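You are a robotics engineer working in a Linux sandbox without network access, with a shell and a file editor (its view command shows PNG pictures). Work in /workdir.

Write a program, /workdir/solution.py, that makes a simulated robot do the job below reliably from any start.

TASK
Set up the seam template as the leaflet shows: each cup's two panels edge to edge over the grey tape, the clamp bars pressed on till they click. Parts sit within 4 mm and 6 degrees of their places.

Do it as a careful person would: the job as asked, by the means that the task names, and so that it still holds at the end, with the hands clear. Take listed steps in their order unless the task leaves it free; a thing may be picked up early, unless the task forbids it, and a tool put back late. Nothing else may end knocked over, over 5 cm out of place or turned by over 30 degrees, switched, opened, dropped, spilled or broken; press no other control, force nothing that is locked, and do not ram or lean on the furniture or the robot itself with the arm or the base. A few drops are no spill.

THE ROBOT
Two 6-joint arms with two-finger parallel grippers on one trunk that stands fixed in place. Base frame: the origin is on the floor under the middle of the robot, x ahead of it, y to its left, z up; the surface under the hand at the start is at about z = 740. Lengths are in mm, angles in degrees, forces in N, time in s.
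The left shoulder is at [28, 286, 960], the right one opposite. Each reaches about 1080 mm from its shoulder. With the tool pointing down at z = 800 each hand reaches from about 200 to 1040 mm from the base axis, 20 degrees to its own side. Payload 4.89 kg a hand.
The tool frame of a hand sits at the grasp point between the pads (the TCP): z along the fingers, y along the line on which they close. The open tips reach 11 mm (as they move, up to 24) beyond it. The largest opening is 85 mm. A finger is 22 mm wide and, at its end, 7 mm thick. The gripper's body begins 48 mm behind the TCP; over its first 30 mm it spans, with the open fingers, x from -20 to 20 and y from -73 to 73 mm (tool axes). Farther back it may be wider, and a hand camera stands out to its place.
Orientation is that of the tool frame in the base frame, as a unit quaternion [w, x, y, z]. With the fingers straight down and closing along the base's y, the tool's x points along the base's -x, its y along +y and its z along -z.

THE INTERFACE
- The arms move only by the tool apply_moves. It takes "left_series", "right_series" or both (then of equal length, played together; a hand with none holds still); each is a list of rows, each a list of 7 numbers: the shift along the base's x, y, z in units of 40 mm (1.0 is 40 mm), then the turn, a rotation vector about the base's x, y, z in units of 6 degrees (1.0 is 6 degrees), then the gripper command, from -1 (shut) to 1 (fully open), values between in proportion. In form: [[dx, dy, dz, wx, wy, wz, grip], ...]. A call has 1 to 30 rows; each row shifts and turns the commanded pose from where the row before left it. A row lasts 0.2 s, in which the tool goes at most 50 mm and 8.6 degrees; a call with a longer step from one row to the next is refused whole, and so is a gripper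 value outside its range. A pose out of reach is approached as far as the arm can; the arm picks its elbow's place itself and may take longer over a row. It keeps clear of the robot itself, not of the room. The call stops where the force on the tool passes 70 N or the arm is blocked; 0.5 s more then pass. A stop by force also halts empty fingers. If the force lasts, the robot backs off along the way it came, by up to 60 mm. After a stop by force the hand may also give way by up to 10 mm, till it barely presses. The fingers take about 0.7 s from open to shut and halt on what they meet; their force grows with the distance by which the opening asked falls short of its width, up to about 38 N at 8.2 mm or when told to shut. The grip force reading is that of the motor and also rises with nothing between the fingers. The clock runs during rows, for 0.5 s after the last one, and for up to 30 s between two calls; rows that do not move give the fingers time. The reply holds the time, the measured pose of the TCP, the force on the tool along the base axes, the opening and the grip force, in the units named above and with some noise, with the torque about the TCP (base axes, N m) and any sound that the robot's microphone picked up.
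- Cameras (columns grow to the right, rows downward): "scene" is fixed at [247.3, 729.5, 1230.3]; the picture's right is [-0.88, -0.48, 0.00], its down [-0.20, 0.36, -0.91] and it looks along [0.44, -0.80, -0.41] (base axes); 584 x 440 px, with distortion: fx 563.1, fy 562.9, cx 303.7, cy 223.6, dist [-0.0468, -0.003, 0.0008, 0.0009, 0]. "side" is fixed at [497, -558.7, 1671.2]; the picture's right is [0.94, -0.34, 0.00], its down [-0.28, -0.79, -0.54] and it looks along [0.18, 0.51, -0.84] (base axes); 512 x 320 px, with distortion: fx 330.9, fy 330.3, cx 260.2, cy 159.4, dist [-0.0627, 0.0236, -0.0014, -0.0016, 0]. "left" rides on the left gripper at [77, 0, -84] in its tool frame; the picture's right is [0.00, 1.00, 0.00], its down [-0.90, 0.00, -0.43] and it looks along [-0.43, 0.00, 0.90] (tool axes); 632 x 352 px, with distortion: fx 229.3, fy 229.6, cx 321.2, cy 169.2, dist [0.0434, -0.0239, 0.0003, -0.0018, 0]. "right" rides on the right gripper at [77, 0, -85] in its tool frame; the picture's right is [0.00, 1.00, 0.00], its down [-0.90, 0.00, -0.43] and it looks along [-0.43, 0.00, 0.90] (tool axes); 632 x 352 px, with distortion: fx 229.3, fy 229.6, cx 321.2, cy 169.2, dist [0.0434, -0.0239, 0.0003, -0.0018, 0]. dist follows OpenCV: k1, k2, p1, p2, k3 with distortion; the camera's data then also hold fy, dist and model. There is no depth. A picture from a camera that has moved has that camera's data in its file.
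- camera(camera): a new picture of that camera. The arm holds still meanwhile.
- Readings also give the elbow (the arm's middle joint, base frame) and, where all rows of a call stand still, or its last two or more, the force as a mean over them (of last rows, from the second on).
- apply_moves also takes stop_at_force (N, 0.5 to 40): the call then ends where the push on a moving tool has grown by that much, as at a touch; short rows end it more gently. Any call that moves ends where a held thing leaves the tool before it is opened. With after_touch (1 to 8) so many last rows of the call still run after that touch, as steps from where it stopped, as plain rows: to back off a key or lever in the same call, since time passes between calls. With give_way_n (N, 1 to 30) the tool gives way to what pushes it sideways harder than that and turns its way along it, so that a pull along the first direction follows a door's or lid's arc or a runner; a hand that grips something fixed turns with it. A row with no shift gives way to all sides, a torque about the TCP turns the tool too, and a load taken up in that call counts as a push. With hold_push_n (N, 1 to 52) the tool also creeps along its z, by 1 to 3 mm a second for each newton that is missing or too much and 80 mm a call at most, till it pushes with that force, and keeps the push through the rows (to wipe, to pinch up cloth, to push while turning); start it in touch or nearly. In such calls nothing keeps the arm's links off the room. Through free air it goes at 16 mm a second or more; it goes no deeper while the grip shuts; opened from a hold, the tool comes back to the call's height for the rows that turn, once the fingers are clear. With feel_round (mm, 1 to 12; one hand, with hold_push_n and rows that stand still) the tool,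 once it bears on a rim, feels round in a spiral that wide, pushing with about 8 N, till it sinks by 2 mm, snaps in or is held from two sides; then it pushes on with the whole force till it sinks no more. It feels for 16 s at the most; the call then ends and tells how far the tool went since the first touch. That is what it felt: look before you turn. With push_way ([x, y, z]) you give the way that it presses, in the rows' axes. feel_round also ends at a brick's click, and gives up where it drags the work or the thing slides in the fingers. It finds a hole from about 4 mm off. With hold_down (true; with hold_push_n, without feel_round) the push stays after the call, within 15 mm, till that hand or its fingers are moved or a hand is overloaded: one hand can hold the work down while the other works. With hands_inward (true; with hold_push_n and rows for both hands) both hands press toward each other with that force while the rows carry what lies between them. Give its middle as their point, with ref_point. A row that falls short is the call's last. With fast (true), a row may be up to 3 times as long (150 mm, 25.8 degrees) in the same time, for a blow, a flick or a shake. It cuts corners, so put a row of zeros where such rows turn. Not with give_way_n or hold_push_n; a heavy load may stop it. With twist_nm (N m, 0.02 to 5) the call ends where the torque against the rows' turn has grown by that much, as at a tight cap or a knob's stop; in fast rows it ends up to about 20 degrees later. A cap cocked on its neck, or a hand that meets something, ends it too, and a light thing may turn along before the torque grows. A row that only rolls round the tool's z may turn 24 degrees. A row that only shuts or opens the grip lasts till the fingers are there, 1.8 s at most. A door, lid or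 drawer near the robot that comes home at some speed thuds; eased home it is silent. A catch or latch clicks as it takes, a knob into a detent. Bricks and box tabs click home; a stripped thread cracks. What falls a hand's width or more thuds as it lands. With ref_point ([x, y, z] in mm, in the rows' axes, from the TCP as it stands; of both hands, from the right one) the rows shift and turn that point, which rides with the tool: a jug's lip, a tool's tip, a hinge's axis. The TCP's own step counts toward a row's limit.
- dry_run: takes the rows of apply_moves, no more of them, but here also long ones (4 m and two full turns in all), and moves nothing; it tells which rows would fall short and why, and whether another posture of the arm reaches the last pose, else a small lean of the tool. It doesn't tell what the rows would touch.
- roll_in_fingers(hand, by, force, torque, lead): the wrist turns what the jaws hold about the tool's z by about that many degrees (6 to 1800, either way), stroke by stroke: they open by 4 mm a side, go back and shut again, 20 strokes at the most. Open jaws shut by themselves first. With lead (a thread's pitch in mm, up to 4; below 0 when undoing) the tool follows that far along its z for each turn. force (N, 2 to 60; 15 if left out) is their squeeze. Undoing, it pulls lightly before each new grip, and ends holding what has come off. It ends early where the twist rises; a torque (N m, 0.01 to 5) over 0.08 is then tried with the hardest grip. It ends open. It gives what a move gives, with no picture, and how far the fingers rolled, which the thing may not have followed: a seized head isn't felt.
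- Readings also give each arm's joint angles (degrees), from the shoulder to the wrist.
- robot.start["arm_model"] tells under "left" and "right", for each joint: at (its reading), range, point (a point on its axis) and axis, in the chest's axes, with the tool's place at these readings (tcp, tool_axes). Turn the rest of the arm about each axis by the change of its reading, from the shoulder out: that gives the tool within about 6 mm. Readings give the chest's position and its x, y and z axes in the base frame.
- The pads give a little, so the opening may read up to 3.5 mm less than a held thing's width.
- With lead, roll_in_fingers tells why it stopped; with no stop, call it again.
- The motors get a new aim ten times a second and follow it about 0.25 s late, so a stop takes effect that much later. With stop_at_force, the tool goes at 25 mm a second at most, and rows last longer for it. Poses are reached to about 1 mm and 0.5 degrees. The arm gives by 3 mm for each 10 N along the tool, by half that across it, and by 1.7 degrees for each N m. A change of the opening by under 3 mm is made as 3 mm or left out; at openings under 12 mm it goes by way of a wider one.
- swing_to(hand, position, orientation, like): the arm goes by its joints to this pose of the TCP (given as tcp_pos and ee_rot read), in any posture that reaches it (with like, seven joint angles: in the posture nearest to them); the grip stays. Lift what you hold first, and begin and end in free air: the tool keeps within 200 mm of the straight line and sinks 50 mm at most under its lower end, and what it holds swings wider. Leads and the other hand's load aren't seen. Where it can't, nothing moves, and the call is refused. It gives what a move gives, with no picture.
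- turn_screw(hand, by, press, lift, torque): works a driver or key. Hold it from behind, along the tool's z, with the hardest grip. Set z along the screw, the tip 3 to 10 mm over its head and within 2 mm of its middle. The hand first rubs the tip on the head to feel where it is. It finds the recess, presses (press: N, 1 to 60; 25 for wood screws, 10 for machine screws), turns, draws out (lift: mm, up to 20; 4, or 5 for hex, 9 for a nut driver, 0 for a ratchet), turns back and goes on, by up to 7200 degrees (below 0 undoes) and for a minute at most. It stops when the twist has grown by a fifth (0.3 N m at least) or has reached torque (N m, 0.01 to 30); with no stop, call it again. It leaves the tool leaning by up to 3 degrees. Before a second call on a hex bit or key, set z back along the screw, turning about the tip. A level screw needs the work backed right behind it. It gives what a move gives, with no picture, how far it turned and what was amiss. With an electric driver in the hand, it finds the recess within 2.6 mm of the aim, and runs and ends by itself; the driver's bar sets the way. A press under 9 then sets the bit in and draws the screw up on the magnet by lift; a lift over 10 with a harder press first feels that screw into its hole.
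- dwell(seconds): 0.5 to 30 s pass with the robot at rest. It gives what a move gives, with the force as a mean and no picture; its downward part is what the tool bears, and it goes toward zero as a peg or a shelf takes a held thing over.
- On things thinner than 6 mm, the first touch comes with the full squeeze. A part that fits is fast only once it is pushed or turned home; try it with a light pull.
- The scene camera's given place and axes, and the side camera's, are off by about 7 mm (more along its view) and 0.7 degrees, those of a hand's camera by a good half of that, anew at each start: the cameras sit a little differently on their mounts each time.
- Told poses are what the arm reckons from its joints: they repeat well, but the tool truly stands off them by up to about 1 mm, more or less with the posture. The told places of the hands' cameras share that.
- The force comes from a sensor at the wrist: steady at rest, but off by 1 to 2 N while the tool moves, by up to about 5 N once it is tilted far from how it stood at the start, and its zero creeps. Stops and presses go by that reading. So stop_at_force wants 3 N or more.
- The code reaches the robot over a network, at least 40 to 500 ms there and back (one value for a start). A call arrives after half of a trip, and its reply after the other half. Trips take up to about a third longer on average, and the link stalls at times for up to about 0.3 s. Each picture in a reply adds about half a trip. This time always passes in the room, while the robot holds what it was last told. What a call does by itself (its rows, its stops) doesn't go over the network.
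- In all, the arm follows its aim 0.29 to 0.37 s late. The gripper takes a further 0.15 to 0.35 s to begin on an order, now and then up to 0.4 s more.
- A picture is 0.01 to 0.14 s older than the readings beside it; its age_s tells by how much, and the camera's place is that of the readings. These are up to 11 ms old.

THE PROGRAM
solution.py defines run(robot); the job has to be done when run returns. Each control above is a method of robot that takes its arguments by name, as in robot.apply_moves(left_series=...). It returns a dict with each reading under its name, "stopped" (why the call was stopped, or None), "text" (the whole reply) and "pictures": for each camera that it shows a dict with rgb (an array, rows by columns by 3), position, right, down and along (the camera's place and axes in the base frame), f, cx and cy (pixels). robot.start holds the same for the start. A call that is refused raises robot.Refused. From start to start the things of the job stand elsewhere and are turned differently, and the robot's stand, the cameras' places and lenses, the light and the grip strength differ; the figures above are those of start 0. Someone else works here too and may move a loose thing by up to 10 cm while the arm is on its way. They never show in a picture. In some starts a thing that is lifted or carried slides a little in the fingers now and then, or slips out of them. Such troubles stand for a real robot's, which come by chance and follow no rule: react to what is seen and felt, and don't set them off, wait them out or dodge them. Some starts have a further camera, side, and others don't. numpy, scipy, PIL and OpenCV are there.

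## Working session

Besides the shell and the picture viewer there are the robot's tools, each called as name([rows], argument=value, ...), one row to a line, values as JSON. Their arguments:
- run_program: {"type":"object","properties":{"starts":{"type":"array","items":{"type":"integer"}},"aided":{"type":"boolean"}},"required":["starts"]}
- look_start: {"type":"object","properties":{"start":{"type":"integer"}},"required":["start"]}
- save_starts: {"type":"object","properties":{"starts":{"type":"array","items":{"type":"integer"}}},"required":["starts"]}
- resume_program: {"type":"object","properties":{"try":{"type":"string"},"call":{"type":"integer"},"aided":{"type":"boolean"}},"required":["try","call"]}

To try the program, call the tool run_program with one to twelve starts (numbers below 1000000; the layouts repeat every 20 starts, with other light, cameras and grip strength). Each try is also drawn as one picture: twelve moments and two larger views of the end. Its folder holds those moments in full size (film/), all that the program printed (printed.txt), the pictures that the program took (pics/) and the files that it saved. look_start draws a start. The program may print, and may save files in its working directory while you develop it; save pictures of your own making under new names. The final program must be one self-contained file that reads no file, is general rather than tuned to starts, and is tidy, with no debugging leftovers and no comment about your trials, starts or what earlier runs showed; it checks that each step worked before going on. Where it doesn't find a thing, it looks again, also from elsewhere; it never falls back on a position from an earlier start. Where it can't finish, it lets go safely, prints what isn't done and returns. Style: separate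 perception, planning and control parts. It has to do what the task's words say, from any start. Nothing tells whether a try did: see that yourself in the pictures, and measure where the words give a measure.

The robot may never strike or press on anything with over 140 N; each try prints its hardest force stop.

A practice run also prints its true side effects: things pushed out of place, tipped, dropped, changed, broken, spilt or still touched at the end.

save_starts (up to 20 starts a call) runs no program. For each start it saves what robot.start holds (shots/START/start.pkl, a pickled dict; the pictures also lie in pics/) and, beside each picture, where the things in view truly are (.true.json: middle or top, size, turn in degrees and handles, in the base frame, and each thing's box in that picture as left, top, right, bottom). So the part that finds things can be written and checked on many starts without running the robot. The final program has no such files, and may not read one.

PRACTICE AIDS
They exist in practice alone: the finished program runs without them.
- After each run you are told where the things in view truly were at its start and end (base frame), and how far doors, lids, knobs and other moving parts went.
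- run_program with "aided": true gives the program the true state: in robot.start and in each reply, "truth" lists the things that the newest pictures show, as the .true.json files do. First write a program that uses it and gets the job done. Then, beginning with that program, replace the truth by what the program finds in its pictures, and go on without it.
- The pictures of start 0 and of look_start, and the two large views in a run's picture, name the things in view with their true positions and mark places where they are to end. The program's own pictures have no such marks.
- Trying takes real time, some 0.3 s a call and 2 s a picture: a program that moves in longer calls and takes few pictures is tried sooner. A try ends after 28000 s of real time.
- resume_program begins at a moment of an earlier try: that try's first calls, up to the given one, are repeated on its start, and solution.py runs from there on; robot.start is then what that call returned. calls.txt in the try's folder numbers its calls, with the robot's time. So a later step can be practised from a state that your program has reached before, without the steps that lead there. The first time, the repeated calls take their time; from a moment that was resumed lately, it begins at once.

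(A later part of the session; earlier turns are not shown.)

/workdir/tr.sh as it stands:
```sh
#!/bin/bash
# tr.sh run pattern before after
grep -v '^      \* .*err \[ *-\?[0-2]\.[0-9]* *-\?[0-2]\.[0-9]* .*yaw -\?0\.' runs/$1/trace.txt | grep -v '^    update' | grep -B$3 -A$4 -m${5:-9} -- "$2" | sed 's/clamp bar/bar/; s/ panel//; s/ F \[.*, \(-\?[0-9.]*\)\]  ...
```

run_program(starts=[40,42,44,45,46,47,48,49,50], aided=true)

```text
start 40: the program ran to its end; ended at 1954 s after 1037 calls; force stops 0; side effects: none; picture: runs/019_start40/film.png
truly, at the start (base frame, mm): wide cup panel middle [795.0, 225.0, 758.0], turned -90.0 degrees; slim cup panel middle [795.0, -415.0, 758.0], turned -90.0 degrees; wide cup panel middle [795.0, 325.0, 758.0], turned -90.0 degrees; slim cup panel middle [640.0, -365.0, 758.0], turned -90.0 degrees; wide cup panel middle [640.0, 275.0, 758.0], turned -90.0 degrees; slim cup panel middle [795.0, -315.0, 758.0], turned -90.0 degrees; clamp bar middle [662.0, 60.0, 757.0], turned 0.0 degrees; clamp bar middle [662.0, -150.0, 757.0], turned 0.0 degrees; clamp bar middle [620.0, 60.0, 757.0], turned 0.0 degrees; clamp bar middle [610.0, -286.0, 757.0], turned -108.0 degrees; clamp bar middle [541.0, 102.0, 749.0], turned 176.0 degrees; clamp bar middle [578.0, -150.0, 757.0], turned 0.0 degrees; seam template board middle [720.0, -45.0, 748.0], turned -90.0 degrees; seam template middle [785.0, -45.0, 759.0], turned -90.0 degrees
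truly, at the end (base frame, mm): wide cup panel middle [785.0, 113.0, 758.0], turned -90.0 degrees; slim cup panel middle [785.0, 65.0, 758.0], turned -90.0 degrees; wide cup panel middle [787.0, 8.0, 758.0], turned -89.0 degrees; slim cup panel middle [787.0, -64.0, 758.0], turned -87.0 degrees; wide cup panel middle [786.0, -147.0, 758.0], turned -90.0 degrees; slim cup panel middle [785.0, -194.0, 758.0], turned -90.0 degrees; clamp bar middle [662.0, 60.0, 757.0], turned 0.0 degrees; clamp bar middle [785.0, -197.0, 771.0], turned 90.0 degrees; clamp bar middle [785.0, 63.0, 771.0], turned 90.0 degrees; clamp bar middle [734.0, -38.0, 768.0], turned -87.0 degrees; clamp bar middle [785.0, 107.0, 771.0], turned 90.0 degrees; clamp bar middle [785.0, -153.0, 771.0], turned -90.0 degrees
1 Trying again: the pink wide panel can't be got at.
1 Trying again: the fingers did not close on the pink wide panel.
1 Trying again: the beige panels have moved.
14 Trying again: the beige wide panel can't be got at.
1 Not done: laying the beige panels, a bar on the beige cup, a bar on the beige cup.
drops 5
calls 1037 pictures 177 robot s 1954.4 real s 2203 cpu 137

start 42: the program ran to its end; ended at 834 s after 436 calls; force stops 0; side effects: none; picture: runs/019_start42/film.png
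truly, at the start (base frame, mm): wide cup panel middle [795.0, 275.0, 758.0], turned -90.0 degrees; slim cup panel middle [795.0, -365.0, 758.0], turned -90.0 degrees; wide cup panel middle [795.0, 375.0, 758.0], turned -90.0 degrees; slim cup panel middle [640.0, -315.0, 758.0], turned -90.0 degrees; wide cup panel middle [640.0, 325.0, 758.0], turned -90.0 degrees; slim cup panel middle [795.0, -265.0, 758.0], turned -90.0 degrees; clamp bar middle [662.0, 110.0, 757.0], turned 0.0 degrees; clamp bar middle [662.0, -100.0, 757.0], turned 0.0 degrees; clamp bar middle [620.0, 110.0, 757.0], turned 0.0 degrees; clamp bar middle [620.0, -100.0, 757.0], turned 0.0 degrees; clamp bar middle [578.0, 110.0, 757.0], turned 0.0 degrees; clamp bar middle [578.0, -100.0, 757.0], turned 0.0 degrees; seam template board middle [720.0, 5.0, 748.0], turned -90.0 degrees; seam template middle [785.0, 5.0, 759.0], turned -90.0 degrees; seam template leaflet middle [1036.0, 30.0, 873.0], turned -91.0 degrees
truly, at the end (base frame, mm): wide cup panel middle [791.0, 235.0, 755.0], turned -89.0 degrees; slim cup panel middle [795.0, -365.0, 758.0], turned -90.0 degrees; wide cup panel middle [786.0, 33.0, 758.0], turned -90.0 degrees; slim cup panel middle [786.0, -15.0, 758.0], turned -90.0 degrees; wide cup panel middle [787.0, -97.0, 758.0], turned -90.0 degrees; slim cup panel middle [786.0, -145.0, 758.0], turned -90.0 degrees; clamp bar middle [662.0, 110.0, 757.0], turned 0.0 degrees; clamp bar middle [785.0, -103.0, 771.0], turned 90.0 degrees; clamp bar middle [785.0, -147.0, 771.0], turned 90.0 degrees; clamp bar middle [617.0, -110.0, 755.0], turned -171.0 degrees; clamp bar middle [785.0, 27.0, 771.0], turned 90.0 degrees; clamp bar middle [785.0, -17.0, 771.0], turned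 90.0 degrees
19 Trying again: there is no way to take the black wide panel to its place.
1 Not done: laying the black panels, a bar on the black cup, a bar on the black cup.
drops 5
calls 436 pictures 107 robot s 833.7 real s 921 cpu 61

start 44: the program ran to its end; ended at 901 s after 474 calls; force stops 0; side effects: none; picture: runs/019_start44/film.png
truly, at the start (base frame, mm): wide cup panel middle [695.0, 275.0, 758.0], turned -90.0 degrees; slim cup panel middle [695.0, -365.0, 758.0], turned -90.0 degrees; wide cup panel middle [695.0, 375.0, 758.0], turned -90.0 degrees; slim cup panel middle [540.0, -315.0, 758.0], turned -90.0 degrees; wide cup panel middle [540.0, 325.0, 758.0], turned -90.0 degrees; slim cup panel middle [695.0, -265.0, 758.0], turned -90.0 degrees; clamp bar middle [562.0, 110.0, 757.0], turned 0.0 degrees; clamp bar middle [562.0, -100.0, 757.0], turned 0.0 degrees; clamp bar middle [520.0, 110.0, 757.0], turned 0.0 degrees; clamp bar middle [525.0, -126.0, 757.0], turned -177.0 degrees; clamp bar middle [478.0, 110.0, 757.0], turned 0.0 degrees; clamp bar middle [478.0, -100.0, 757.0], turned 0.0 degrees; seam template board middle [620.0, 5.0, 748.0], turned -90.0 degrees; seam template middle [685.0, 5.0, 759.0], turned -90.0 degrees
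truly, at the end (base frame, mm): wide cup panel middle [684.0, 162.0, 758.0], turned -90.0 degrees; slim cup panel middle [685.0, 114.0, 758.0], turned -90.0 degrees; wide cup panel middle [690.0, 239.0, 755.0], turned -89.0 degrees; slim cup panel middle [540.0, -315.0, 758.0], turned -90.0 degrees; wide cup panel middle [686.0, -98.0, 758.0], turned -90.0 degrees; slim cup panel middle [685.0, -146.0, 758.0], turned -90.0 degrees; clamp bar middle [562.0, 110.0, 757.0], turned 0.0 degrees; clamp bar middle [562.0, -100.0, 757.0], turned 0.0 degrees; clamp bar middle [685.0, 113.0, 771.0], turned 90.0 degrees; clamp bar middle [685.0, -147.0, 771.0], turned -90.0 degrees; clamp bar middle [685.0, 157.0, 771.0], turned -90.0 degrees; clamp bar middle [685.0, -103.0, 771.0], turned 90.0 degrees
18 Trying again: the fingers met something on the way to the beige wide panel.
1 Not done: laying the beige panels, a bar on the beige cup, a bar on the beige cup.
drops 3
calls 474 pictures 101 robot s 900.5 real s 923 cpu 54

start 45: the program ran to its end; ended at 716 s after 324 calls; force stops 0; side effects: none; picture: runs/019_start45/film.png
truly, at the start (base frame, mm): wide cup panel middle [795.0, 275.0, 758.0], turned -90.0 degrees; slim cup panel middle [795.0, -365.0, 758.0], turned -90.0 degrees; wide cup panel middle [795.0, 375.0, 758.0], turned -90.0 degrees; slim cup panel middle [640.0, -315.0, 758.0], turned -90.0 degrees; wide cup panel middle [640.0, 325.0, 758.0], turned -90.0 degrees; slim cup panel middle [795.0, -265.0, 758.0], turned -90.0 degrees; clamp bar middle [655.0, 80.0, 757.0], turned -178.0 degrees; clamp bar middle [662.0, -100.0, 757.0], turned 0.0 degrees; clamp bar middle [620.0, 110.0, 757.0], turned 0.0 degrees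; clamp bar middle [620.0, -100.0, 757.0], turned 0.0 degrees; clamp bar middle [578.0, 110.0, 757.0], turned 0.0 degrees; clamp bar middle [586.0, -74.0, 757.0], turned 0.0 degrees; seam template board middle [720.0, 5.0, 748.0], turned -90.0 degrees; seam template middle [785.0, 5.0, 759.0], turned -90.0 degrees
truly, at the end (base frame, mm): wide cup panel middle [784.0, 163.0, 758.0], turned -90.0 degrees; slim cup panel middle [785.0, 115.0, 758.0], turned -90.0 degrees; wide cup panel middle [786.0, 33.0, 758.0], turned -90.0 degrees; slim cup panel middle [785.0, -15.0, 758.0], turned -90.0 degrees; wide cup panel middle [787.0, -97.0, 758.0], turned -90.0 degrees; slim cup panel middle [785.0, -145.0, 758.0], turned -90.0 degrees; clamp bar middle [785.0, -147.0, 771.0], turned -90.0 degrees; clamp bar middle [785.0, -103.0, 771.0], turned 90.0 degrees; clamp bar middle [785.0, 113.0, 771.0], turned 90.0 degrees; clamp bar middle [785.0, -17.0, 771.0], turned 90.0 degrees; clamp bar middle [785.0, 157.0, 771.0], turned 90.0 degrees; clamp bar middle [785.0, 27.0, 771.0], turned 90.0 degrees
1 Trying again: the clamp bar isn't seen in the fingers.
1 The template is set up.
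drops 3
calls 324 pictures 56 robot s 716.1 real s 750 cpu 35

start 46: the program ran to its end; ended at 668 s after 324 calls; force stops 0; side effects: none; picture: runs/019_start46/film.png
truly, at the start (base frame, mm): wide cup panel middle [795.0, 325.0, 758.0], turned -90.0 degrees; slim cup panel middle [795.0, -315.0, 758.0], turned -90.0 degrees; wide cup panel middle [795.0, 425.0, 758.0], turned -90.0 degrees; slim cup panel middle [640.0, -265.0, 758.0], turned -90.0 degrees; wide cup panel middle [640.0, 375.0, 758.0], turned -90.0 degrees; slim cup panel middle [795.0, -215.0, 758.0], turned -90.0 degrees; clamp bar middle [662.0, 160.0, 757.0], turned 0.0 degrees; clamp bar middle [662.0, -50.0, 757.0], turned 0.0 degrees; clamp bar middle [623.0, 213.0, 757.0], turned -174.0 degrees; clamp bar middle [620.0, -50.0, 757.0], turned 0.0 degrees; clamp bar middle [578.0, 160.0, 757.0], turned 0.0 degrees; clamp bar middle [578.0, -50.0, 757.0], turned 0.0 degrees; seam template board middle [720.0, 55.0, 748.0], turned -90.0 degrees; seam template middle [785.0, 55.0, 759.0], turned -90.0 degrees
truly, at the end (base frame, mm): wide cup panel middle [785.0, 213.0, 758.0], turned -90.0 degrees; slim cup panel middle [785.0, 165.0, 758.0], turned -90.0 degrees; wide cup panel middle [787.0, 83.0, 758.0], turned -90.0 degrees; slim cup panel middle [786.0, 35.0, 758.0], turned -90.0 degrees; wide cup panel middle [784.0, -48.0, 758.0], turned -90.0 degrees; slim cup panel middle [785.0, -96.0, 758.0], turned -90.0 degrees; clamp bar middle [785.0, 77.0, 771.0], turned 90.0 degrees; clamp bar middle [785.0, -97.0, 771.0], turned 90.0 degrees; clamp bar middle [785.0, 163.0, 771.0], turned -90.0 degrees; clamp bar middle [785.0, -53.0, 771.0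], turned -90.0 degrees; clamp bar middle [785.0, 207.0, 771.0], turned 90.0 degrees; clamp bar middle [785.0, 33.0, 771.0], turned 90.0 degrees
1 Trying again: the pink panels have moved.
1 The template is set up.
drops 1
calls 324 pictures 55 robot s 667.5 real s 703 cpu 36

start 47: the program ran to its end; ended at 1334 s after 719 calls; force stops 0; side effects: none; picture: runs/019_start47/film.png
truly, at the start (base frame, mm): wide cup panel middle [745.0, 325.0, 758.0], turned -90.0 degrees; slim cup panel middle [745.0, -315.0, 758.0], turned -90.0 degrees; wide cup panel middle [745.0, 425.0, 758.0], turned -90.0 degrees; slim cup panel middle [590.0, -265.0, 758.0], turned -90.0 degrees; wide cup panel middle [590.0, 375.0, 758.0], turned -90.0 degrees; slim cup panel middle [745.0, -215.0, 758.0], turned -90.0 degrees; clamp bar middle [613.0, -25.0, 757.0], turned 2.0 degrees; clamp bar middle [493.0, -1.0, 749.0], turned 176.0 degrees; clamp bar middle [580.0, 244.0, 757.0], turned -174.0 degrees; clamp bar middle [570.0, -50.0, 757.0], turned 0.0 degrees; clamp bar middle [521.0, 179.0, 757.0], turned 173.0 degrees; clamp bar middle [558.0, -183.0, 757.0], turned 90.0 degrees; seam template board middle [670.0, 55.0, 748.0], turned -90.0 degrees; seam template middle [735.0, 55.0, 759.0], turned -90.0 degrees; seam template leaflet middle [979.0, 93.0, 873.0], turned -92.0 degrees
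truly, at the end (base frame, mm): wide cup panel middle [734.0, 212.0, 758.0], turned -89.0 degrees; slim cup panel middle [735.0, 165.0, 758.0], turned -89.0 degrees; wide cup panel middle [736.0, 83.0, 758.0], turned -90.0 degrees; slim cup panel middle [735.0, 35.0, 758.0], turned -90.0 degrees; wide cup panel middle [735.0, -46.0, 758.0], turned -90.0 degrees; slim cup panel middle [735.0, -95.0, 758.0], turned -90.0 degrees; clamp bar middle [613.0, -25.0, 757.0], turned 2.0 degrees; clamp bar middle [735.0, 77.0, 771.0], turned 90.0 degrees; clamp bar middle [735.0, 163.0, 771.0], turned -90.0 degrees; clamp bar middle [715.0, -49.0, 770.0], turned 77.0 degrees; clamp bar middle [735.0, 207.0, 771.0], turned 90.0 degrees; clamp bar middle [735.0, 33.0, 771.0], turned 90.0 degrees; seam template middle [735.0, 55.0, 759.0], turned -90.0 degrees; seam template board middle [670.0, 55.0, 748.0], turned -90.0 degrees; seam template leaflet middle [979.0, 93.0, 873.0], turned -92.0 degrees
5 Trying again: the pink wide panel is nowhere to be seen.
2 Trying again: the pink wide panel can't be got at.
1 Traceback (most recent call last):
1   File "solution.py", line 1909, in run
1   File "solution.py", line 1794, in run
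1   File "solution.py", line 1757, in work
1   File "solution.py", line 1694, in lay_pair
2   File "solution.py", line 1858, in w
1   File "solution.py", line 1614, in fetch
1   File "solution.py", line 1569, in approach
1   File "solution.py", line 1456, in find
1   File "solution.py", line 1437, in look
1   File "solution.py", line 1826, in _v
1 KeyError: 'picture cap'
drops 1
calls 719 pictures 261 robot s 1333.8 real s 1453 cpu 242

start 48: the program ran to its end; ended at 757 s after 352 calls; force stops 0; side effects: none; picture: runs/019_start48/film.png
truly, at the start (base frame, mm): wide cup panel middle [795.0, 325.0, 758.0], turned -90.0 degrees; slim cup panel middle [795.0, -315.0, 758.0], turned -90.0 degrees; wide cup panel middle [795.0, 425.0, 758.0], turned -90.0 degrees; slim cup panel middle [640.0, -265.0, 758.0], turned -90.0 degrees; wide cup panel middle [640.0, 375.0, 758.0], turned -90.0 degrees; slim cup panel middle [795.0, -215.0, 758.0], turned -90.0 degrees; clamp bar middle [662.0, 160.0, 757.0], turned 0.0 degrees; clamp bar middle [662.0, -50.0, 757.0], turned 0.0 degrees; clamp bar middle [614.0, 298.0, 757.0], turned 100.0 degrees; clamp bar middle [620.0, -50.0, 757.0], turned 0.0 degrees; clamp bar middle [607.0, 157.0, 757.0], turned 9.0 degrees; clamp bar middle [578.0, -50.0, 757.0], turned 0.0 degrees; seam template board middle [720.0, 55.0, 748.0], turned -90.0 degrees; seam template middle [785.0, 55.0, 759.0], turned -90.0 degrees
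truly, at the end (base frame, mm): wide cup panel middle [785.0, 212.0, 758.0], turned -90.0 degrees; slim cup panel middle [785.0, 164.0, 758.0], turned -90.0 degrees; wide cup panel middle [787.0, 83.0, 758.0], turned -90.0 degrees; slim cup panel middle [787.0, 35.0, 758.0], turned -90.0 degrees; wide cup panel middle [788.0, -48.0, 758.0], turned -90.0 degrees; slim cup panel middle [786.0, -96.0, 758.0], turned -90.0 degrees; clamp bar middle [785.0, 77.0, 771.0], turned 90.0 degrees; clamp bar middle [785.0, -97.0, 771.0], turned 90.0 degrees; clamp bar middle [785.0, 207.0, 771.0], turned 90.0 degrees; clamp bar middle [785.0, -53.0, 771.0], turned 90.0 degrees; clamp bar middle [785.0, 163.0, 771.0], turned 90.0 degrees; clamp bar middle [785.0, 33.0, 771.0], turned 90.0 degrees
1 Trying again: the push was blocked.
1 The template is set up.
drops 6
calls 352 pictures 61 robot s 756.6 real s 835 cpu 42

start 49: the program ran to its end; ended at 598 s after 296 calls; force stops 0; side effects: none; picture: runs/019_start49/film.png
truly, at the start (base frame, mm): wide cup panel middle [695.0, 275.0, 758.0], turned -90.0 degrees; slim cup panel middle [695.0, -365.0, 758.0], turned -90.0 degrees; wide cup panel middle [695.0, 375.0, 758.0], turned -90.0 degrees; slim cup panel middle [540.0, -315.0, 758.0], turned -90.0 degrees; wide cup panel middle [540.0, 325.0, 758.0], turned -90.0 degrees; slim cup panel middle [695.0, -265.0, 758.0], turned -90.0 degrees; clamp bar middle [562.0, 110.0, 757.0], turned 0.0 degrees; clamp bar middle [562.0, -100.0, 757.0], turned 0.0 degrees; clamp bar middle [520.0, 110.0, 757.0], turned 0.0 degrees; clamp bar middle [520.0, -100.0, 757.0], turned 0.0 degrees; clamp bar middle [478.0, 110.0, 757.0], turned 0.0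 degrees; clamp bar middle [478.0, -100.0, 757.0], turned 0.0 degrees; seam template middle [685.0, 5.0, 759.0], turned -90.0 degrees; seam template board middle [620.0, 5.0, 748.0], turned -90.0 degrees; seam template leaflet middle [955.0, 77.0, 873.0], turned -100.0 degrees
truly, at the end (base frame, mm): wide cup panel middle [684.0, 164.0, 758.0], turned -89.0 degrees; slim cup panel middle [686.0, 116.0, 758.0], turned -89.0 degrees; wide cup panel middle [687.0, 33.0, 758.0], turned -90.0 degrees; slim cup panel middle [686.0, -15.0, 758.0], turned -90.0 degrees; wide cup panel middle [687.0, -97.0, 758.0], turned -90.0 degrees; slim cup panel middle [685.0, -144.0, 758.0], turned -90.0 degrees; clamp bar middle [685.0, 27.0, 771.0], turned 90.0 degrees; clamp bar middle [685.0, -103.0, 771.0], turned 90.0 degrees; clamp bar middle [685.0, 113.0, 771.0], turned 90.0 degrees; clamp bar middle [685.0, -17.0, 771.0], turned 90.0 degrees; clamp bar middle [685.0, 157.0, 771.0], turned 90.0 degrees; clamp bar middle [685.0, -147.0, 771.0], turned 90.0 degrees
1 The template is set up.
drops 1
calls 296 pictures 51 robot s 597.7 real s 702 cpu 32

start 50: the program ran to its end; ended at 934 s after 420 calls; force stops 0; side effects: none; picture: runs/019_start50/film.png
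truly, at the start (base frame, mm): wide cup panel middle [795.0, 275.0, 758.0], turned -90.0 degrees; slim cup panel middle [795.0, -365.0, 758.0], turned -90.0 degrees; wide cup panel middle [795.0, 375.0, 758.0], turned -90.0 degrees; slim cup panel middle [640.0, -315.0, 758.0], turned -90.0 degrees; wide cup panel middle [640.0, 325.0, 758.0], turned -90.0 degrees; slim cup panel middle [795.0, -265.0, 758.0], turned -90.0 degrees; clamp bar middle [662.0, 110.0, 757.0], turned 0.0 degrees; clamp bar middle [662.0, -100.0, 757.0], turned 0.0 degrees; clamp bar middle [620.0, 110.0, 757.0], turned 0.0 degrees; clamp bar middle [620.0, -100.0, 757.0], turned 0.0 degrees; clamp bar middle [578.0, 110.0, 757.0], turned 0.0 degrees; clamp bar middle [578.0, -100.0, 757.0], turned 0.0 degrees; seam template board middle [720.0, 5.0, 748.0], turned -90.0 degrees; seam template middle [785.0, 5.0, 759.0], turned -90.0 degrees
truly, at the end (base frame, mm): wide cup panel middle [785.0, 163.0, 758.0], turned -90.0 degrees; slim cup panel middle [786.0, 115.0, 758.0], turned -90.0 degrees; wide cup panel middle [786.0, 32.0, 758.0], turned -89.0 degrees; slim cup panel middle [785.0, -15.0, 758.0], turned -89.0 degrees; wide cup panel middle [787.0, -96.0, 758.0], turned -90.0 degrees; slim cup panel middle [786.0, -144.0, 758.0], turned -90.0 degrees; clamp bar middle [785.0, -147.0, 771.0], turned 90.0 degrees; clamp bar middle [785.0, -17.0, 771.0], turned 90.0 degrees; clamp bar middle [785.0, 113.0, 771.0], turned 90.0 degrees; clamp bar middle [785.0, -103.0, 771.0], turned 90.0 degrees; clamp bar middle [785.0, 157.0, 771.0], turned 90.0 degrees; clamp bar middle [785.0, 27.0, 771.0], turned 90.0 degrees
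1 The template is set up.
drops 7
calls 420 pictures 77 robot s 934.1 real s 1024 cpu 49
```

```bash
cd /workdir && for s in 40 42 44 45 46 47 48 49 50; do echo "== $s"; grep -E 'DRAG|DROP' runs/019_start$s/trace.txt | sed 's/clamp bar/bar/; s/ panel//' | cut -c1-170 | head -14; done
```

```text
== 40
  DROP black wide share 0.74 at [2.9 157.4 27.2 | 0.0 t0.4]
  DROP beige wide share 1.00 at [0.6 -0.8 26.7 | -0.1 t0.3]
  DROP pink wide share 0.47 at [-76.0 92.0 26.9 | 0.3 t0.4]
  DROP pink slim share 0.81 at [1.1 -164.8 26.8 | 0.1 t0.3]
  DROP bar share 0.72 at [-49.4 9.8 29.7 | 174.5 t0.3]
  DRAG beige wide [-1.3 2.7 -0.0 | 3.2 t0.0] goal [-1.3 10.7 0.0 | 3.2 t0.0] got [-0.9 9.5 -0.0 | 3.1 t0.0]
  DRAG beige wide [-0.9 9.5 -0.0 | 3.1 t0.0] goal [-0.9 17.5 0.0 | 3.1 t0.0] got [0.2 16.1 -0.0 | 3.3 t0.0]
  DRAG beige wide [0.2 16.1 -0.0 | 3.3 t0.0] goal [0.2 8.1 0.0 | 3.3 t0.0] got [-0.3 9.6 -0.0 | 3.2 t0.0]
  DRAG beige wide [-0.3 9.6 -0.0 | 3.2 t0.0] goal [-0.3 17.6 0.0 | 3.2 t0.0] got [0.5 16.8 -0.0 | 3.2 t0.0]
  DRAG beige wide [0.5 16.8 -0.0 | 3.2 t0.0] goal [0.5 24.8 0.0 | 3.2 t0.0] got [1.1 24.6 -0.0 | 2.7 t0.0]
  DRAG beige wide [1.1 24.6 -0.0 | 2.7 t0.0] goal [-4.6 18.9 0.0 | 2.7 t0.0] got [-3.7 19.6 -0.0 | 2.7 t0.0]
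  DRAG beige wide [-3.7 19.6 -0.0 | 2.7 t0.0] goal [-3.7 27.6 0.0 | 2.7 t0.0] got [-3.9 27.6 -0.0 | 2.8 t0.0]
  DRAG beige wide [-3.9 27.6 -0.0 | 2.8 t0.0] goal [-3.9 19.6 0.0 | 2.8 t0.0] got [-4.3 20.9 -0.0 | 2.6 t0.0]
  DRAG beige wide [-4.3 20.9 -0.0 | 2.6 t0.0] goal [-4.3 28.9 0.0 | 2.6 t0.0] got [-4.3 28.8 -0.0 | 2.6 t0.0]
== 42
  DROP black wide share 0.36 at [6.9 201.5 27.5 | 0.3 t0.3]
  DRAG black wide [6.1 203.3 -8.0 | 0.6 t9.8] goal [6.1 163.3 0.0 | 0.6 t0.0] got [5.9 202.8 -7.3 | 0.6 t8.8]
  DRAG black wide [5.9 202.8 -7.3 | 0.6 t8.8] goal [48.3 160.4 0.0 | 0.6 t0.0] got [6.0 203.4 -7.2 | 0.7 t8.3]
  DROP beige wide share 0.29 at [5.6 244.0 26.1 | 0.0 t0.4]
  DROP beige slim share 0.20 at [-116.2 -243.5 26.9 | 0.0 t0.1]
  DROP bar share 0.26 at [-122.5 -104.9 30.6 | 112.8 t0.2]
  DROP bar share 0.01 at [-163.2 102.4 30.7 | 91.3 t0.2]
== 44
  DROP beige wide share 0.02 at [6.8 334.9 26.3 | -0.3 t0.0]
  DROP beige wide share 0.38 at [4.5 206.1 27.4 | 0.7 t0.4]
  DROP bar share 0.46 at [-111.4 126.7 26.3 | 48.5 t0.3]
== 45
  DROP beige wide share 0.27 at [5.9 248.7 27.7 | -0.1 t0.5]
  DROP pink wide share 0.15 at [-122.2 226.6 26.9 | 0.1 t0.4]
  DROP bar share 0.92 at [-13.7 107.0 30.8 | 172.6 t0.3]
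== 46
  DROP beige slim share 0.96 at [-6.7 -26.1 26.4 | -0.0 t0.3]
== 47
  DROP bar share 0.89 at [-17.9 -107.6 30.3 | 170.1 t0.2]
  DRAG pink wide [-1.7 -133.9 5.0 | 3.7 t0.0] goal [-1.7 -141.9 0.0 | 3.7 t0.0] got None
  DRAG bar [-15.4 -98.4 13.4 | 169.5 t98.9] goal [-17.6 -110.2 4.4 | 169.5 t0.0] got [-12.6 -91.1 13.8 | 164.4 t102.5]
  DRAG bar [-12.6 -91.1 13.8 | 164.4 t102.5] goal [-15.8 -102.7 4.2 | 164.4 t0.0] got [-14.5 -100.0 5.0 | 167.7 t0.0]
  DRAG pink wide [-1.7 -136.1 5.0 | 9.2 t0.0] goal [-12.3 -146.7 0.0 | 9.2 t0.0] got None
== 48
  DROP black slim share 0.99 at [-0.6 72.5 26.3 | 0.2 t0.3]
  DROP beige wide share 0.37 at [5.7 214.0 26.7 | 0.4 t0.3]
  DROP pink slim share 0.98 at [0.3 -146.2 27.3 | 0.0 t0.4]
  DROP bar share 0.33 at [-114.8 212.5 25.8 | 6.8 t0.1]
  DROP bar share 0.52 at [-58.8 -129.0 30.6 | 136.7 t0.3]
  DROP bar share 0.74 at [-16.0 -148.0 32.3 | 168.9 t1.4]
== 49
  DROP bar share 0.42 at [-119.7 -52.2 30.2 | 127.7 t0.1]
  DRAG bar [-117.9 -45.9 5.4 | 109.2 t89.3] goal [-129.2 -49.8 -4.9 | 109.2 t0.0] got [-128.5 -50.3 -8.0 | 108.5 t0.0]
== 50
  DROP black slim share 0.23 at [6.0 -242.1 25.6 | -0.1 t0.2]
  DROP black slim share 0.04 at [9.6 -232.4 26.7 | 1.0 t0.4]
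  DROP pink wide share 0.19 at [-117.7 211.5 26.3 | 0.1 t0.2]
  DROP pink slim share 0.34 at [5.8 -204.7 27.0 | 1.0 t11.9]
  DRAG pink slim [5.1 -203.2 -8.0 | 2.4 t0.0] goal [5.1 -211.2 -8.0 | 2.4 t0.0] got [5.3 -209.0 -8.0 | 2.2 t0.0]
  DROP pink slim share 0.68 at [1.5 -166.0 25.9 | 0.6 t0.1]
  DROP bar share 0.13 at [-142.9 -93.8 30.3 | 101.8 t0.2]
  DROP bar share 0.19 at [-99.5 63.6 30.7 | 107.0 t0.3]
  DRAG bar [-149.8 -101.6 -0.1 | -87.8 t101.0] goal [-137.8 -101.1 -8.9 | -87.8 t0.0] got [-140.6 -100.8 -8.0 | -87.9 t0.0]
  DRAG bar [-114.7 58.8 -0.1 | -80.4 t101.0] goal [-102.9 60.8 -9.0 | -80.4 t0.0] got [-109.3 59.9 -8.0 | -83.2 t0.0]
```

```bash
cd /workdir && cat mont2.py; ./tr.sh 019_start42 'DROP black' 0 48 1; echo; ./tr.sh 019_start44 'DROP beige wide share 0.38' 0 34 1
```

```text
import sys,pickle,glob,cv2,numpy as np
from off import load
L=load(sys.argv[1]); ims=[]
for n in map(int,sys.argv[2:]):
    im=cv2.imread(L[n]['base']+'.png'); cv2.putText(im,str(n),(5,20),0,0.7,(0,0,255),2); ims.append(im)
if len(ims)%2: ims.append(ims[0]*0)
cv2.imwrite('tmp/a.png',np.vstack([np.hstack(ims[i:i+2]) for i in range(0,len(ims),2)]))
  DROP black wide share 0.36 at [6.9 201.5 27.5 | 0.3 t0.3]
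  #40 114s l n3 g- [769.3, 234.6, 803.5] Fz -0.4 gap 66.8   
  #41 115s l n3 g- [769.3, 234.6, 803.5] Fz -0.6 gap 49.6   
Trying again: the black wide has left the fingers.
> recover
  #42 117s l n3 g- [769.2, 234.6, 803.5] Fz -0.2 gap 54.8   
  #43 119s l n5 g- [769.0, 234.6, 865.6] Fz -0.6 gap 85.2   
  #44 picture left
> fetch black wide [0.0 128.0 0.0 | 0.0 t0.0]
> clear_way black wide [0.0 128.0 0.0 | 0.0 t0.0]
> examine black wide
  #45 122s l n5 g- [793.3, 232.8, 822.9] Fz -0.1 gap 85.2   
  #46 picture left
    locate black wide 1 [790.8 208.8 748.0 | 0.6 t9.6] on T [6.2 203.3 -8.0 | 0.6 t9.6] sup 1.00/114 err [-0.4  0.5  0.1] yaw -0.4 tilt 9
  #47 125s l n5 g- [793.4, 187.1, 852.4] Fz -0.9 gap 85.2   
  #48 picture left
    locate black wide 2 [790.8 208.8 748.0 | 0.6 t9.8] on T [6.1 203.3 -8.0 | 0.6 t9.8] sup 1.00/228 err [-0.5  0.5  0.1] yaw -0.4 tilt 9
  #49 128s l n5 g- [793.4, 233.3, 823.0] Fz -0.1 gap 85.2   
> clear_way black wide [0.0 128.0 0.0 | 0.0 t0.0]
> drag black wide [6.1 163.3 0.0 | 0.6 t0.0]
  #50 130s l n4 g- [793.1, 231.9, 806.4] Fz -0.1 gap 0.0   
  #51 132s l n6 g6.0 [793.4, 232.6, 785.3] Fz 0.3 gap 0.0   
  #52 135s l n16 g3.5 [793.7, 232.8, 781.4] Fz 1.2 gap 0.0  TOUCH 
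  #53 140s l n30 g12.0 [792.8, 206.0, 777.7] Fz 1.0 gap 0.0  TOUCH 
> examine black wide
  #54 142s l n6 g- [792.5, 205.8, 805.9] Fz -1.0 gap 0.0   
  #55 144s l n4 g- [793.6, 193.8, 825.8] Fz -1.0 gap 84.8   
  #56 picture left
    locate black wide 1 [790.6 168.9 756.0 | 0.7 t0.0] on T [6.1 163.3 0.0 | 0.6 t0.0] sup 0.00/109 err [ -0.7 -38.6   3.5] yaw 0.7 tilt 9
    locate black wide 1 [790.6 208.7 747.2 | 0.5 t10.8] on T [6.1 203.1 -8.8 | 0.5 t10.8] sup 0.99/114 err [-0.8  0.3 -0.2] yaw 0.5 tilt 9
  #57 147s l n5 g- [794.2, 148.7, 855.7] Fz -0.2 gap 84.8   
  #58 picture left
    locate black wide 2 [790.3 208.4 748.7 | 0.6 t8.8] on T [5.9 202.8 -7.3 | 0.6 t8.8] sup 1.00/228 err [-0.9  0.2  0.3] yaw 0.6 tilt 9
  #59 150s l n5 g- [793.4, 193.5, 826.1] Fz 0.0 gap 84.8   
  DRAG black wide [6.1 203.3 -8.0 | 0.6 t9.8] goal [6.1 163.3 0.0 | 0.6 t0.0] got [5.9 202.8 -7.3 | 0.6 t8.8]
> clear_way black wide [0.0 128.0 0.0 | 0.0 t0.0]
> drag black wide [48.3 160.4 0.0 | 0.6 t0.0]
  #60 152s l n4 g- [793.4, 232.3, 805.6] Fz 0.5 gap 0.0   
  #61 154s l n6 g6.0 [792.6, 232.5, 785.4] Fz -0.1 gap 0.0   
  #62 156s l n15 g3.5 [792.4, 232.5, 781.1] Fz 0.7 gap 0.0  TOUCH 
  #63 162s l n30 g12.0 [811.5, 214.2, 778.4] Fz 0.8 gap 0.0  TOUCH 
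> examine black wide
  #64 164s l n6 g- [811.3, 214.9, 806.5] Fz -0.7 gap 0.0   
  #65 166s l n4 g- [835.8, 191.3, 825.4] Fz -0.9 gap 84.8   
  #66 picture left
    locate black wide 1 [832.9 165.9 756.0 | 0.6 t0.0] on T [48.3 160.4 0.0 | 0.6 t0.0] sup 0.00/110 err [ 41.7 -41.6   3.5] yaw -0.4 tilt 9
    locate black wide 1 [790.6 209.0 747.9 | 0.6 t10.0] on T [6.0 203.6 -8.1 | 0.5 t10.0] sup 1.00/107 err [-0.7  0.6  0.1] yaw -0.4 tilt 9
  #67 169s l n5 g- [835.9, 145.7, 855.4] Fz 0.0 gap 84.8   
  #68 picture left
```

```bash
cd /workdir && grep -n 'DROP' runs/019_start44/trace.txt | head; ./tr.sh 019_start44 'DROP beige wide.* share 0.38' 0 36 1; python mont2.py 019_start42 46 56 && cp tmp/a.png tmp/b.png
```

```text
142:  DROP beige wide panel share 0.02 at [6.8 334.9 26.3 | -0.3 t0.0]
164:  DROP beige wide panel share 0.38 at [4.5 206.1 27.4 | 0.7 t0.4]
658:  DROP clamp bar share 0.46 at [-111.4 126.7 26.3 | 48.5 t0.3]
  DROP beige wide share 0.38 at [4.5 206.1 27.4 | 0.7 t0.4]
  #99 230s l n3 g- [667.4, 238.1, 803.5] Fz -1.0 gap 66.7   
  #100 232s l n3 g- [667.4, 238.1, 803.5] Fz -0.8 gap 49.6   
Trying again: the beige wide has left the fingers.
> recover
  #101 234s l n3 g- [667.4, 238.1, 803.5] Fz -1.1 gap 54.9   
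  #102 235s l n5 g- [667.7, 238.1, 866.1] Fz -1.0 gap 85.2   
  #103 picture left
> fetch beige wide [0.0 -2.0 0.0 | 0.0 t0.0]
> clear_way beige wide [0.0 -2.0 0.0 | 0.0 t0.0]
> examine beige wide
  #104 238s l n5 g- [692.5, 237.0, 817.4] Fz 0.0 gap 85.2   
  #105 picture left
    locate beige wide 1 [688.9 212.2 747.9 | 1.2 t8.4] on T [4.6 208.3 -8.1 | 1.3 t8.4] sup 0.98/112 err [-0.7  0.  -0.6] yaw 0.2 tilt 10
  #106 241s l n5 g- [693.2, 191.4, 847.5] Fz -0.4 gap 85.2   
  #107 picture left
    locate beige wide 2 [688.7 212.3 748.5 | 1.1 t8.2] on T [4.3 208.4 -7.5 | 1.3 t8.2] sup 0.98/224 err [-0.8  0.2 -0.1] yaw 0.1 tilt 10
  #108 244s l n5 g- [692.9, 237.4, 817.9] Fz -0.1 gap 85.2   
> examine beige wide
  #109 245s l n5 g- [658.8, 230.0, 817.4] Fz -0.5 gap 65.1   
  #110 picture left
    locate beige wide 1 [688.0 212.3 748.5 | 1.2 t8.0] on T [4.1 208.1 -7.5 | 1.3 t8.0] sup 0.98/112 err [-1.5  0.2 -0.1] yaw 0.2 tilt 10
  #111 248s l n5 g- [659.4, 184.8, 840.3] Fz -0.6 gap 65.1   
  #112 picture left
    locate beige wide 2 [688.3 212.4 748.0 | 1.2 t8.8] on T [4.4 208.2 -8.0 | 1.3 t8.8] sup 0.98/217 err [-1.2  0.2 -0.3] yaw 0.2 tilt 10
  #113 250s l n5 g- [658.8, 230.1, 817.8] Fz -0.1 gap 65.1   
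  #114 252s l n4 g- [657.8, 234.1, 806.6] Fz 0.2 gap 65.1   
  #115 254s l n8 g6.0 [658.0, 238.1, 777.1] Fz 0.5 gap 65.1   
  #116 257s l n6 g3.5 [657.7, 239.0, 773.9] Fz 0.5 gap 65.1  TOUCH 
Trying again: the fingers met something on the way to the beige wide.
> recover
  #117 259s l n3 g- [657.7, 239.1, 774.0] Fz 0.2 gap 70.1   
  #118 261s l n6 g- [657.6, 239.0, 804.7] Fz -1.4 gap 70.4   
  #119 263s l n5 g- [657.3, 239.0, 865.5] Fz -0.9 gap 85.2   
  #120 picture left
> fetch beige wide [0.0 -2.0 0.0 | 0.0 t0.0]
> examine beige wide
```

View /workdir/tmp/b.png

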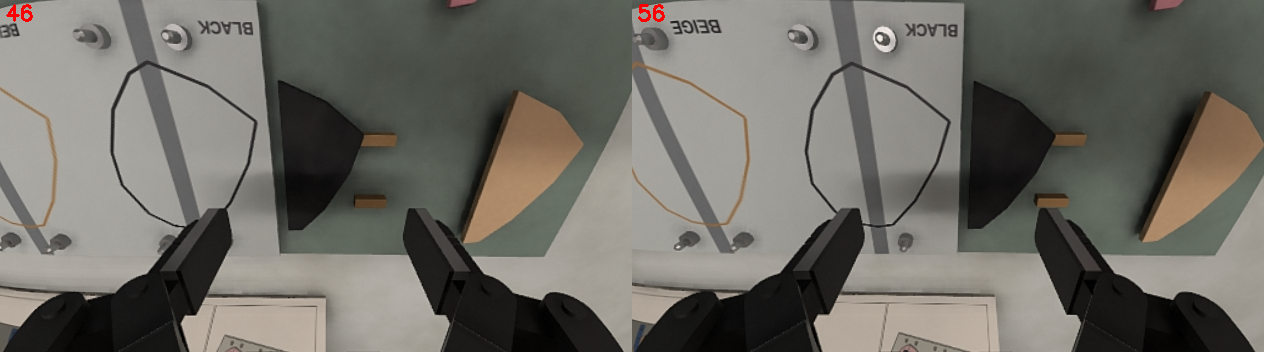

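```bash
cd /workdir && ./tr.sh 019_start40 'DROP clamp' 0 200 1 | grep -v '^  #[0-9]* [0-9]*s' | head -44; echo; ./tr.sh 019_start47 'DROP clamp' 0 260 1 | grep -v '^  #[0-9]* [0-9]*s' | head -70
```

```text
  DROP bar share 0.72 at [-49.4 9.8 29.7 | 174.5 t0.3]
Trying again: the bar has left the fingers.
> recover
  #322 picture right
> clamp black [0.0 108.0 5.0 | 0.0 t0.0]
> fetch bar [0.0 108.0 5.0 | 0.0 t0.0]
> examine bar
  #326 picture left
      * 3 beige slim [783.0 -44.0 756.0 | 0.3 t0.0] -> [785.1 -44.4 756.0 | 0.4 t0.0] err [-0.8  4.1  0.5] yaw -5.6 tilt 0
    locate bar 1 [620.3 58.9 748.0 | 90.0 t0.0] on T [-165.5 105.1 -8.0 | 89.9 t0.0] sup 1.00/62 err [ 0.3 -1.1  0.5] yaw -0.0 tilt 0
  #333 picture left
    held bar ('change [-0.4 -0.2  0.1] [ 0.2 -0.5  0.2]', 'err [ 1.1 -0.9  0.4] yaw 0.1 tilt 1')
> thread (0, 0) [785.9 61.5 795.2 | 179.8 t179.4]
> clamp beige [0.0 22.0 5.0 | 0.0 t0.0]
> fetch bar [0.0 22.0 5.0 | 0.0 t0.0]
> examine bar
  #344 picture right
      * 0 black wide [785.0 82.7 756.0 | 0.4 t0.0] -> [782.1 84.8 756.0 | 0.5 t0.0] err [-3.2  0.3  0.5] yaw 0.5 tilt 0
      * 3 beige slim [785.2 -44.7 756.0 | 0.3 t0.0] -> [782.4 -42.5 756.0 | 0.4 t0.0] err [-4.5  6.   0.5] yaw -5.6 tilt 0
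    locate bar 1 [576.4 -149.3 748.0 | 89.9 t0.0] on T [-206.9 -104.8 -8.0 | 89.8 t0.0] sup 1.00/64 err [-1.6  0.7  0.5] yaw -0.1 tilt 0
  #351 picture right
    held bar ('change [-0.3 -0.1 -0.1] [-0.1 -0.6  0.2]', 'err [-1.3 -0.7 -0.1] yaw 0.4 tilt 1')
Trying again: the beiges have moved.
> recover
  #360 picture right
> inspect beige
  #362 picture right
    locate beige wide 1 [782.9 -44.6 756.0 | 1.4 t0.0] on T [-1.4 0.9 -0.0 | 1.4 t0.0] sup 0.95/43 err [-1.8 -0.1  0.5] yaw 0.4 tilt 0
    locate beige slim 1 [783.3 -49.3 756.0 | 6.1 t0.0] on T [-0.9 -3.8 -0.0 | 6.1 t0.0] sup 1.00/82 err [-1.5 -0.7  0.5] yaw 0.1 tilt 0
> push_seam_shut beige
> inspect beige
  #370 picture right
    locate beige wide 1 [783.3 -42.9 756.0 | 3.1 t0.0] on T [-1.3 2.7 -0.0 | 3.2 t0.0] sup 0.92/62 err [-1.2 -0.4  0.5] yaw 0.1 tilt 0
    locate beige slim 1 [784.1 -42.5 756.0 | 2.9 t0.0] on T [-0.5 3.1 -0.0 | 2.9 t0.0] sup 0.90/58 err [-1.9  0.   0.5] yaw -0.1 tilt 0
> fetch beige wide [0.0 -2.0 0.0 | 0.0 t0.0]
> clear_way beige wide [0.0 -2.0 0.0 | 0.0 t0.0]
> drag beige wide [-1.3 10.7 0.0 | 3.2 t0.0]
> examine beige wide
  #377 picture right
    locate beige wide 1 [783.4 -36.1 756.0 | 3.1 t0.0] on T [-0.9 9.5 -0.0 | 3.1 t0.0] sup 1.00/70 err [-1.2 -0.6  0.5] yaw 0.1 tilt 0
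  DRAG beige wide [-1.3 2.7 -0.0 | 3.2 t0.0] goal [-1.3 10.7 0.0 | 3.2 t0.0] got [-0.9 9.5 -0.0 | 3.1 t0.0]
> clear_way beige wide [0.0 -2.0 0.0 | 0.0 t0.0]
> examine bar
  #379 picture right

  DROP bar share 0.89 at [-17.9 -107.6 30.3 | 170.1 t0.2]
Trying again: the bar has left the fingers.
> recover
  #239 picture right
    locate pink wide 1 [736.7 -75.3 756.0 | -0.3 t0.0] on T [0.9 -130.4 0.0 | -0.3 t0.0] sup 0.72/33 err [-0.1 -0.8  0.5] yaw -0.3 tilt 0
      * 4 pink wide [737.9 -75.5 756.0 | 0.1 t0.0] -> None 
> fetch pink wide [0.0 -132.0 0.0 | 0.0 t0.0]
> find pink wide
  #241 picture right
  #243 picture right
      * 4 pink wide None -> [732.8 -85.4 760.9 | 12.2 t4.5] err [-10.1 -11.4   3.7] yaw 12.2 tilt 0
> clear_way pink wide [0.0 -132.0 0.0 | 0.0 t0.0]
> examine pink wide
  #245 picture right
    locate pink wide 1 [733.8 -80.4 759.7 | 6.9 t1.7] on T [-2.0 -135.5 3.7 | 6.9 t1.7] sup 0.72/32 err [-6.5 -6.2  5. ] yaw 6.9 tilt 0
    locate pink wide 1 [733.8 -80.4 759.7 | 6.9 t1.7] on T [-2.0 -135.5 3.7 | 6.9 t1.7] sup 0.72/32 err [-6.5 -6.2  5. ] yaw 6.9 tilt 0
> find pink wide
  #247 picture right
  #249 picture right
  #251 picture right
  #253 picture right
  #255 picture right
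  #257 picture right
  #260 picture left
  #262 picture left
  #264 picture left
  #266 picture left
  #268 picture left
  #270 picture left
  #272 picture left
  #274 picture left
  #277 picture right
  #279 picture right
  #281 picture right
Trying again: the pink wide is nowhere to be seen.
> recover
  #284 picture right
> fetch pink wide [0.0 -132.0 0.0 | 0.0 t0.0]
> find pink wide
  #286 picture right
  #288 picture right
      * 4 pink wide None -> [733.6 -83.7 759.0 | 10.5 t3.3] err [-8.5 -9.7  2.7] yaw 10.5 tilt 0
> clear_way pink wide [0.0 -132.0 0.0 | 0.0 t0.0]
> examine pink wide
  #290 picture right
    locate pink wide 1 [733.3 -81.7 761.0 | 9.4 t0.0] on T [-2.2 -136.9 5.0 | 9.4 t0.0] sup 0.71/33 err [-8.2 -7.5  5.5] yaw 9.4 tilt 0
    locate pink wide 1 [733.3 -81.7 761.0 | 9.4 t0.0] on T [-2.2 -136.9 5.0 | 9.4 t0.0] sup 0.71/33 err [-8.2 -7.5  5.5] yaw 9.4 tilt 0
> find pink wide
  #292 picture right
  #294 picture right
  #296 picture right
  #298 picture right
  #300 picture right
  #302 picture right
  #305 picture left
  #307 picture left
  #309 picture left
  #311 picture left
  #313 picture left
  #315 picture left
  #317 picture left
  #319 picture left
  #322 picture right
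  #324 picture right
  #326 picture right
Trying again: the pink wide is nowhere to be seen.
> recover
  #329 picture right
> fetch pink wide [0.0 -132.0 0.0 | 0.0 t0.0]
> find pink wide
```

```bash
cd /workdir && python mont2.py 019_start40 362 377 && cp tmp/a.png tmp/b.png && python mont2.py 019_start47 239 245 && python -c "
import cv2,numpy as np
cv2.imwrite('tmp/a.png',np.vstack([cv2.imread('tmp/b.png'),cv2.imread('tmp/a.png')]))"; grep -l 'held thing left' runs/*/trace.txt; grep -h -B3 'held thing left' runs/00*/trace.txt runs/011*/trace.txt | cut -c1-150 | head -50
```

```text
runs/011_start7/trace.txt
runs/012_start18/trace.txt
runs/014_start43/trace.txt
  #36 106s l n6 g3.5 [722.4, 323.8, 776.0] F [-0.2, -0.2, 0.4] gap 71.3   
  #37 108s l n3 g- [722.5, 323.8, 776.1] F [-0.1, 0.0, 0.5] gap 54.7   
  #38 111s l n7 g6.0 [722.4, 323.7, 803.2] F [0.2, -0.1, -0.5] gap 54.7   
  #39 113s l n8 g- [713.7, 218.8, 803.4] F [-0.1, 0.4, 0.4] gap 50.0  stopped in row 7 (left hand): the held thing left the tool; the commanded pose i
```

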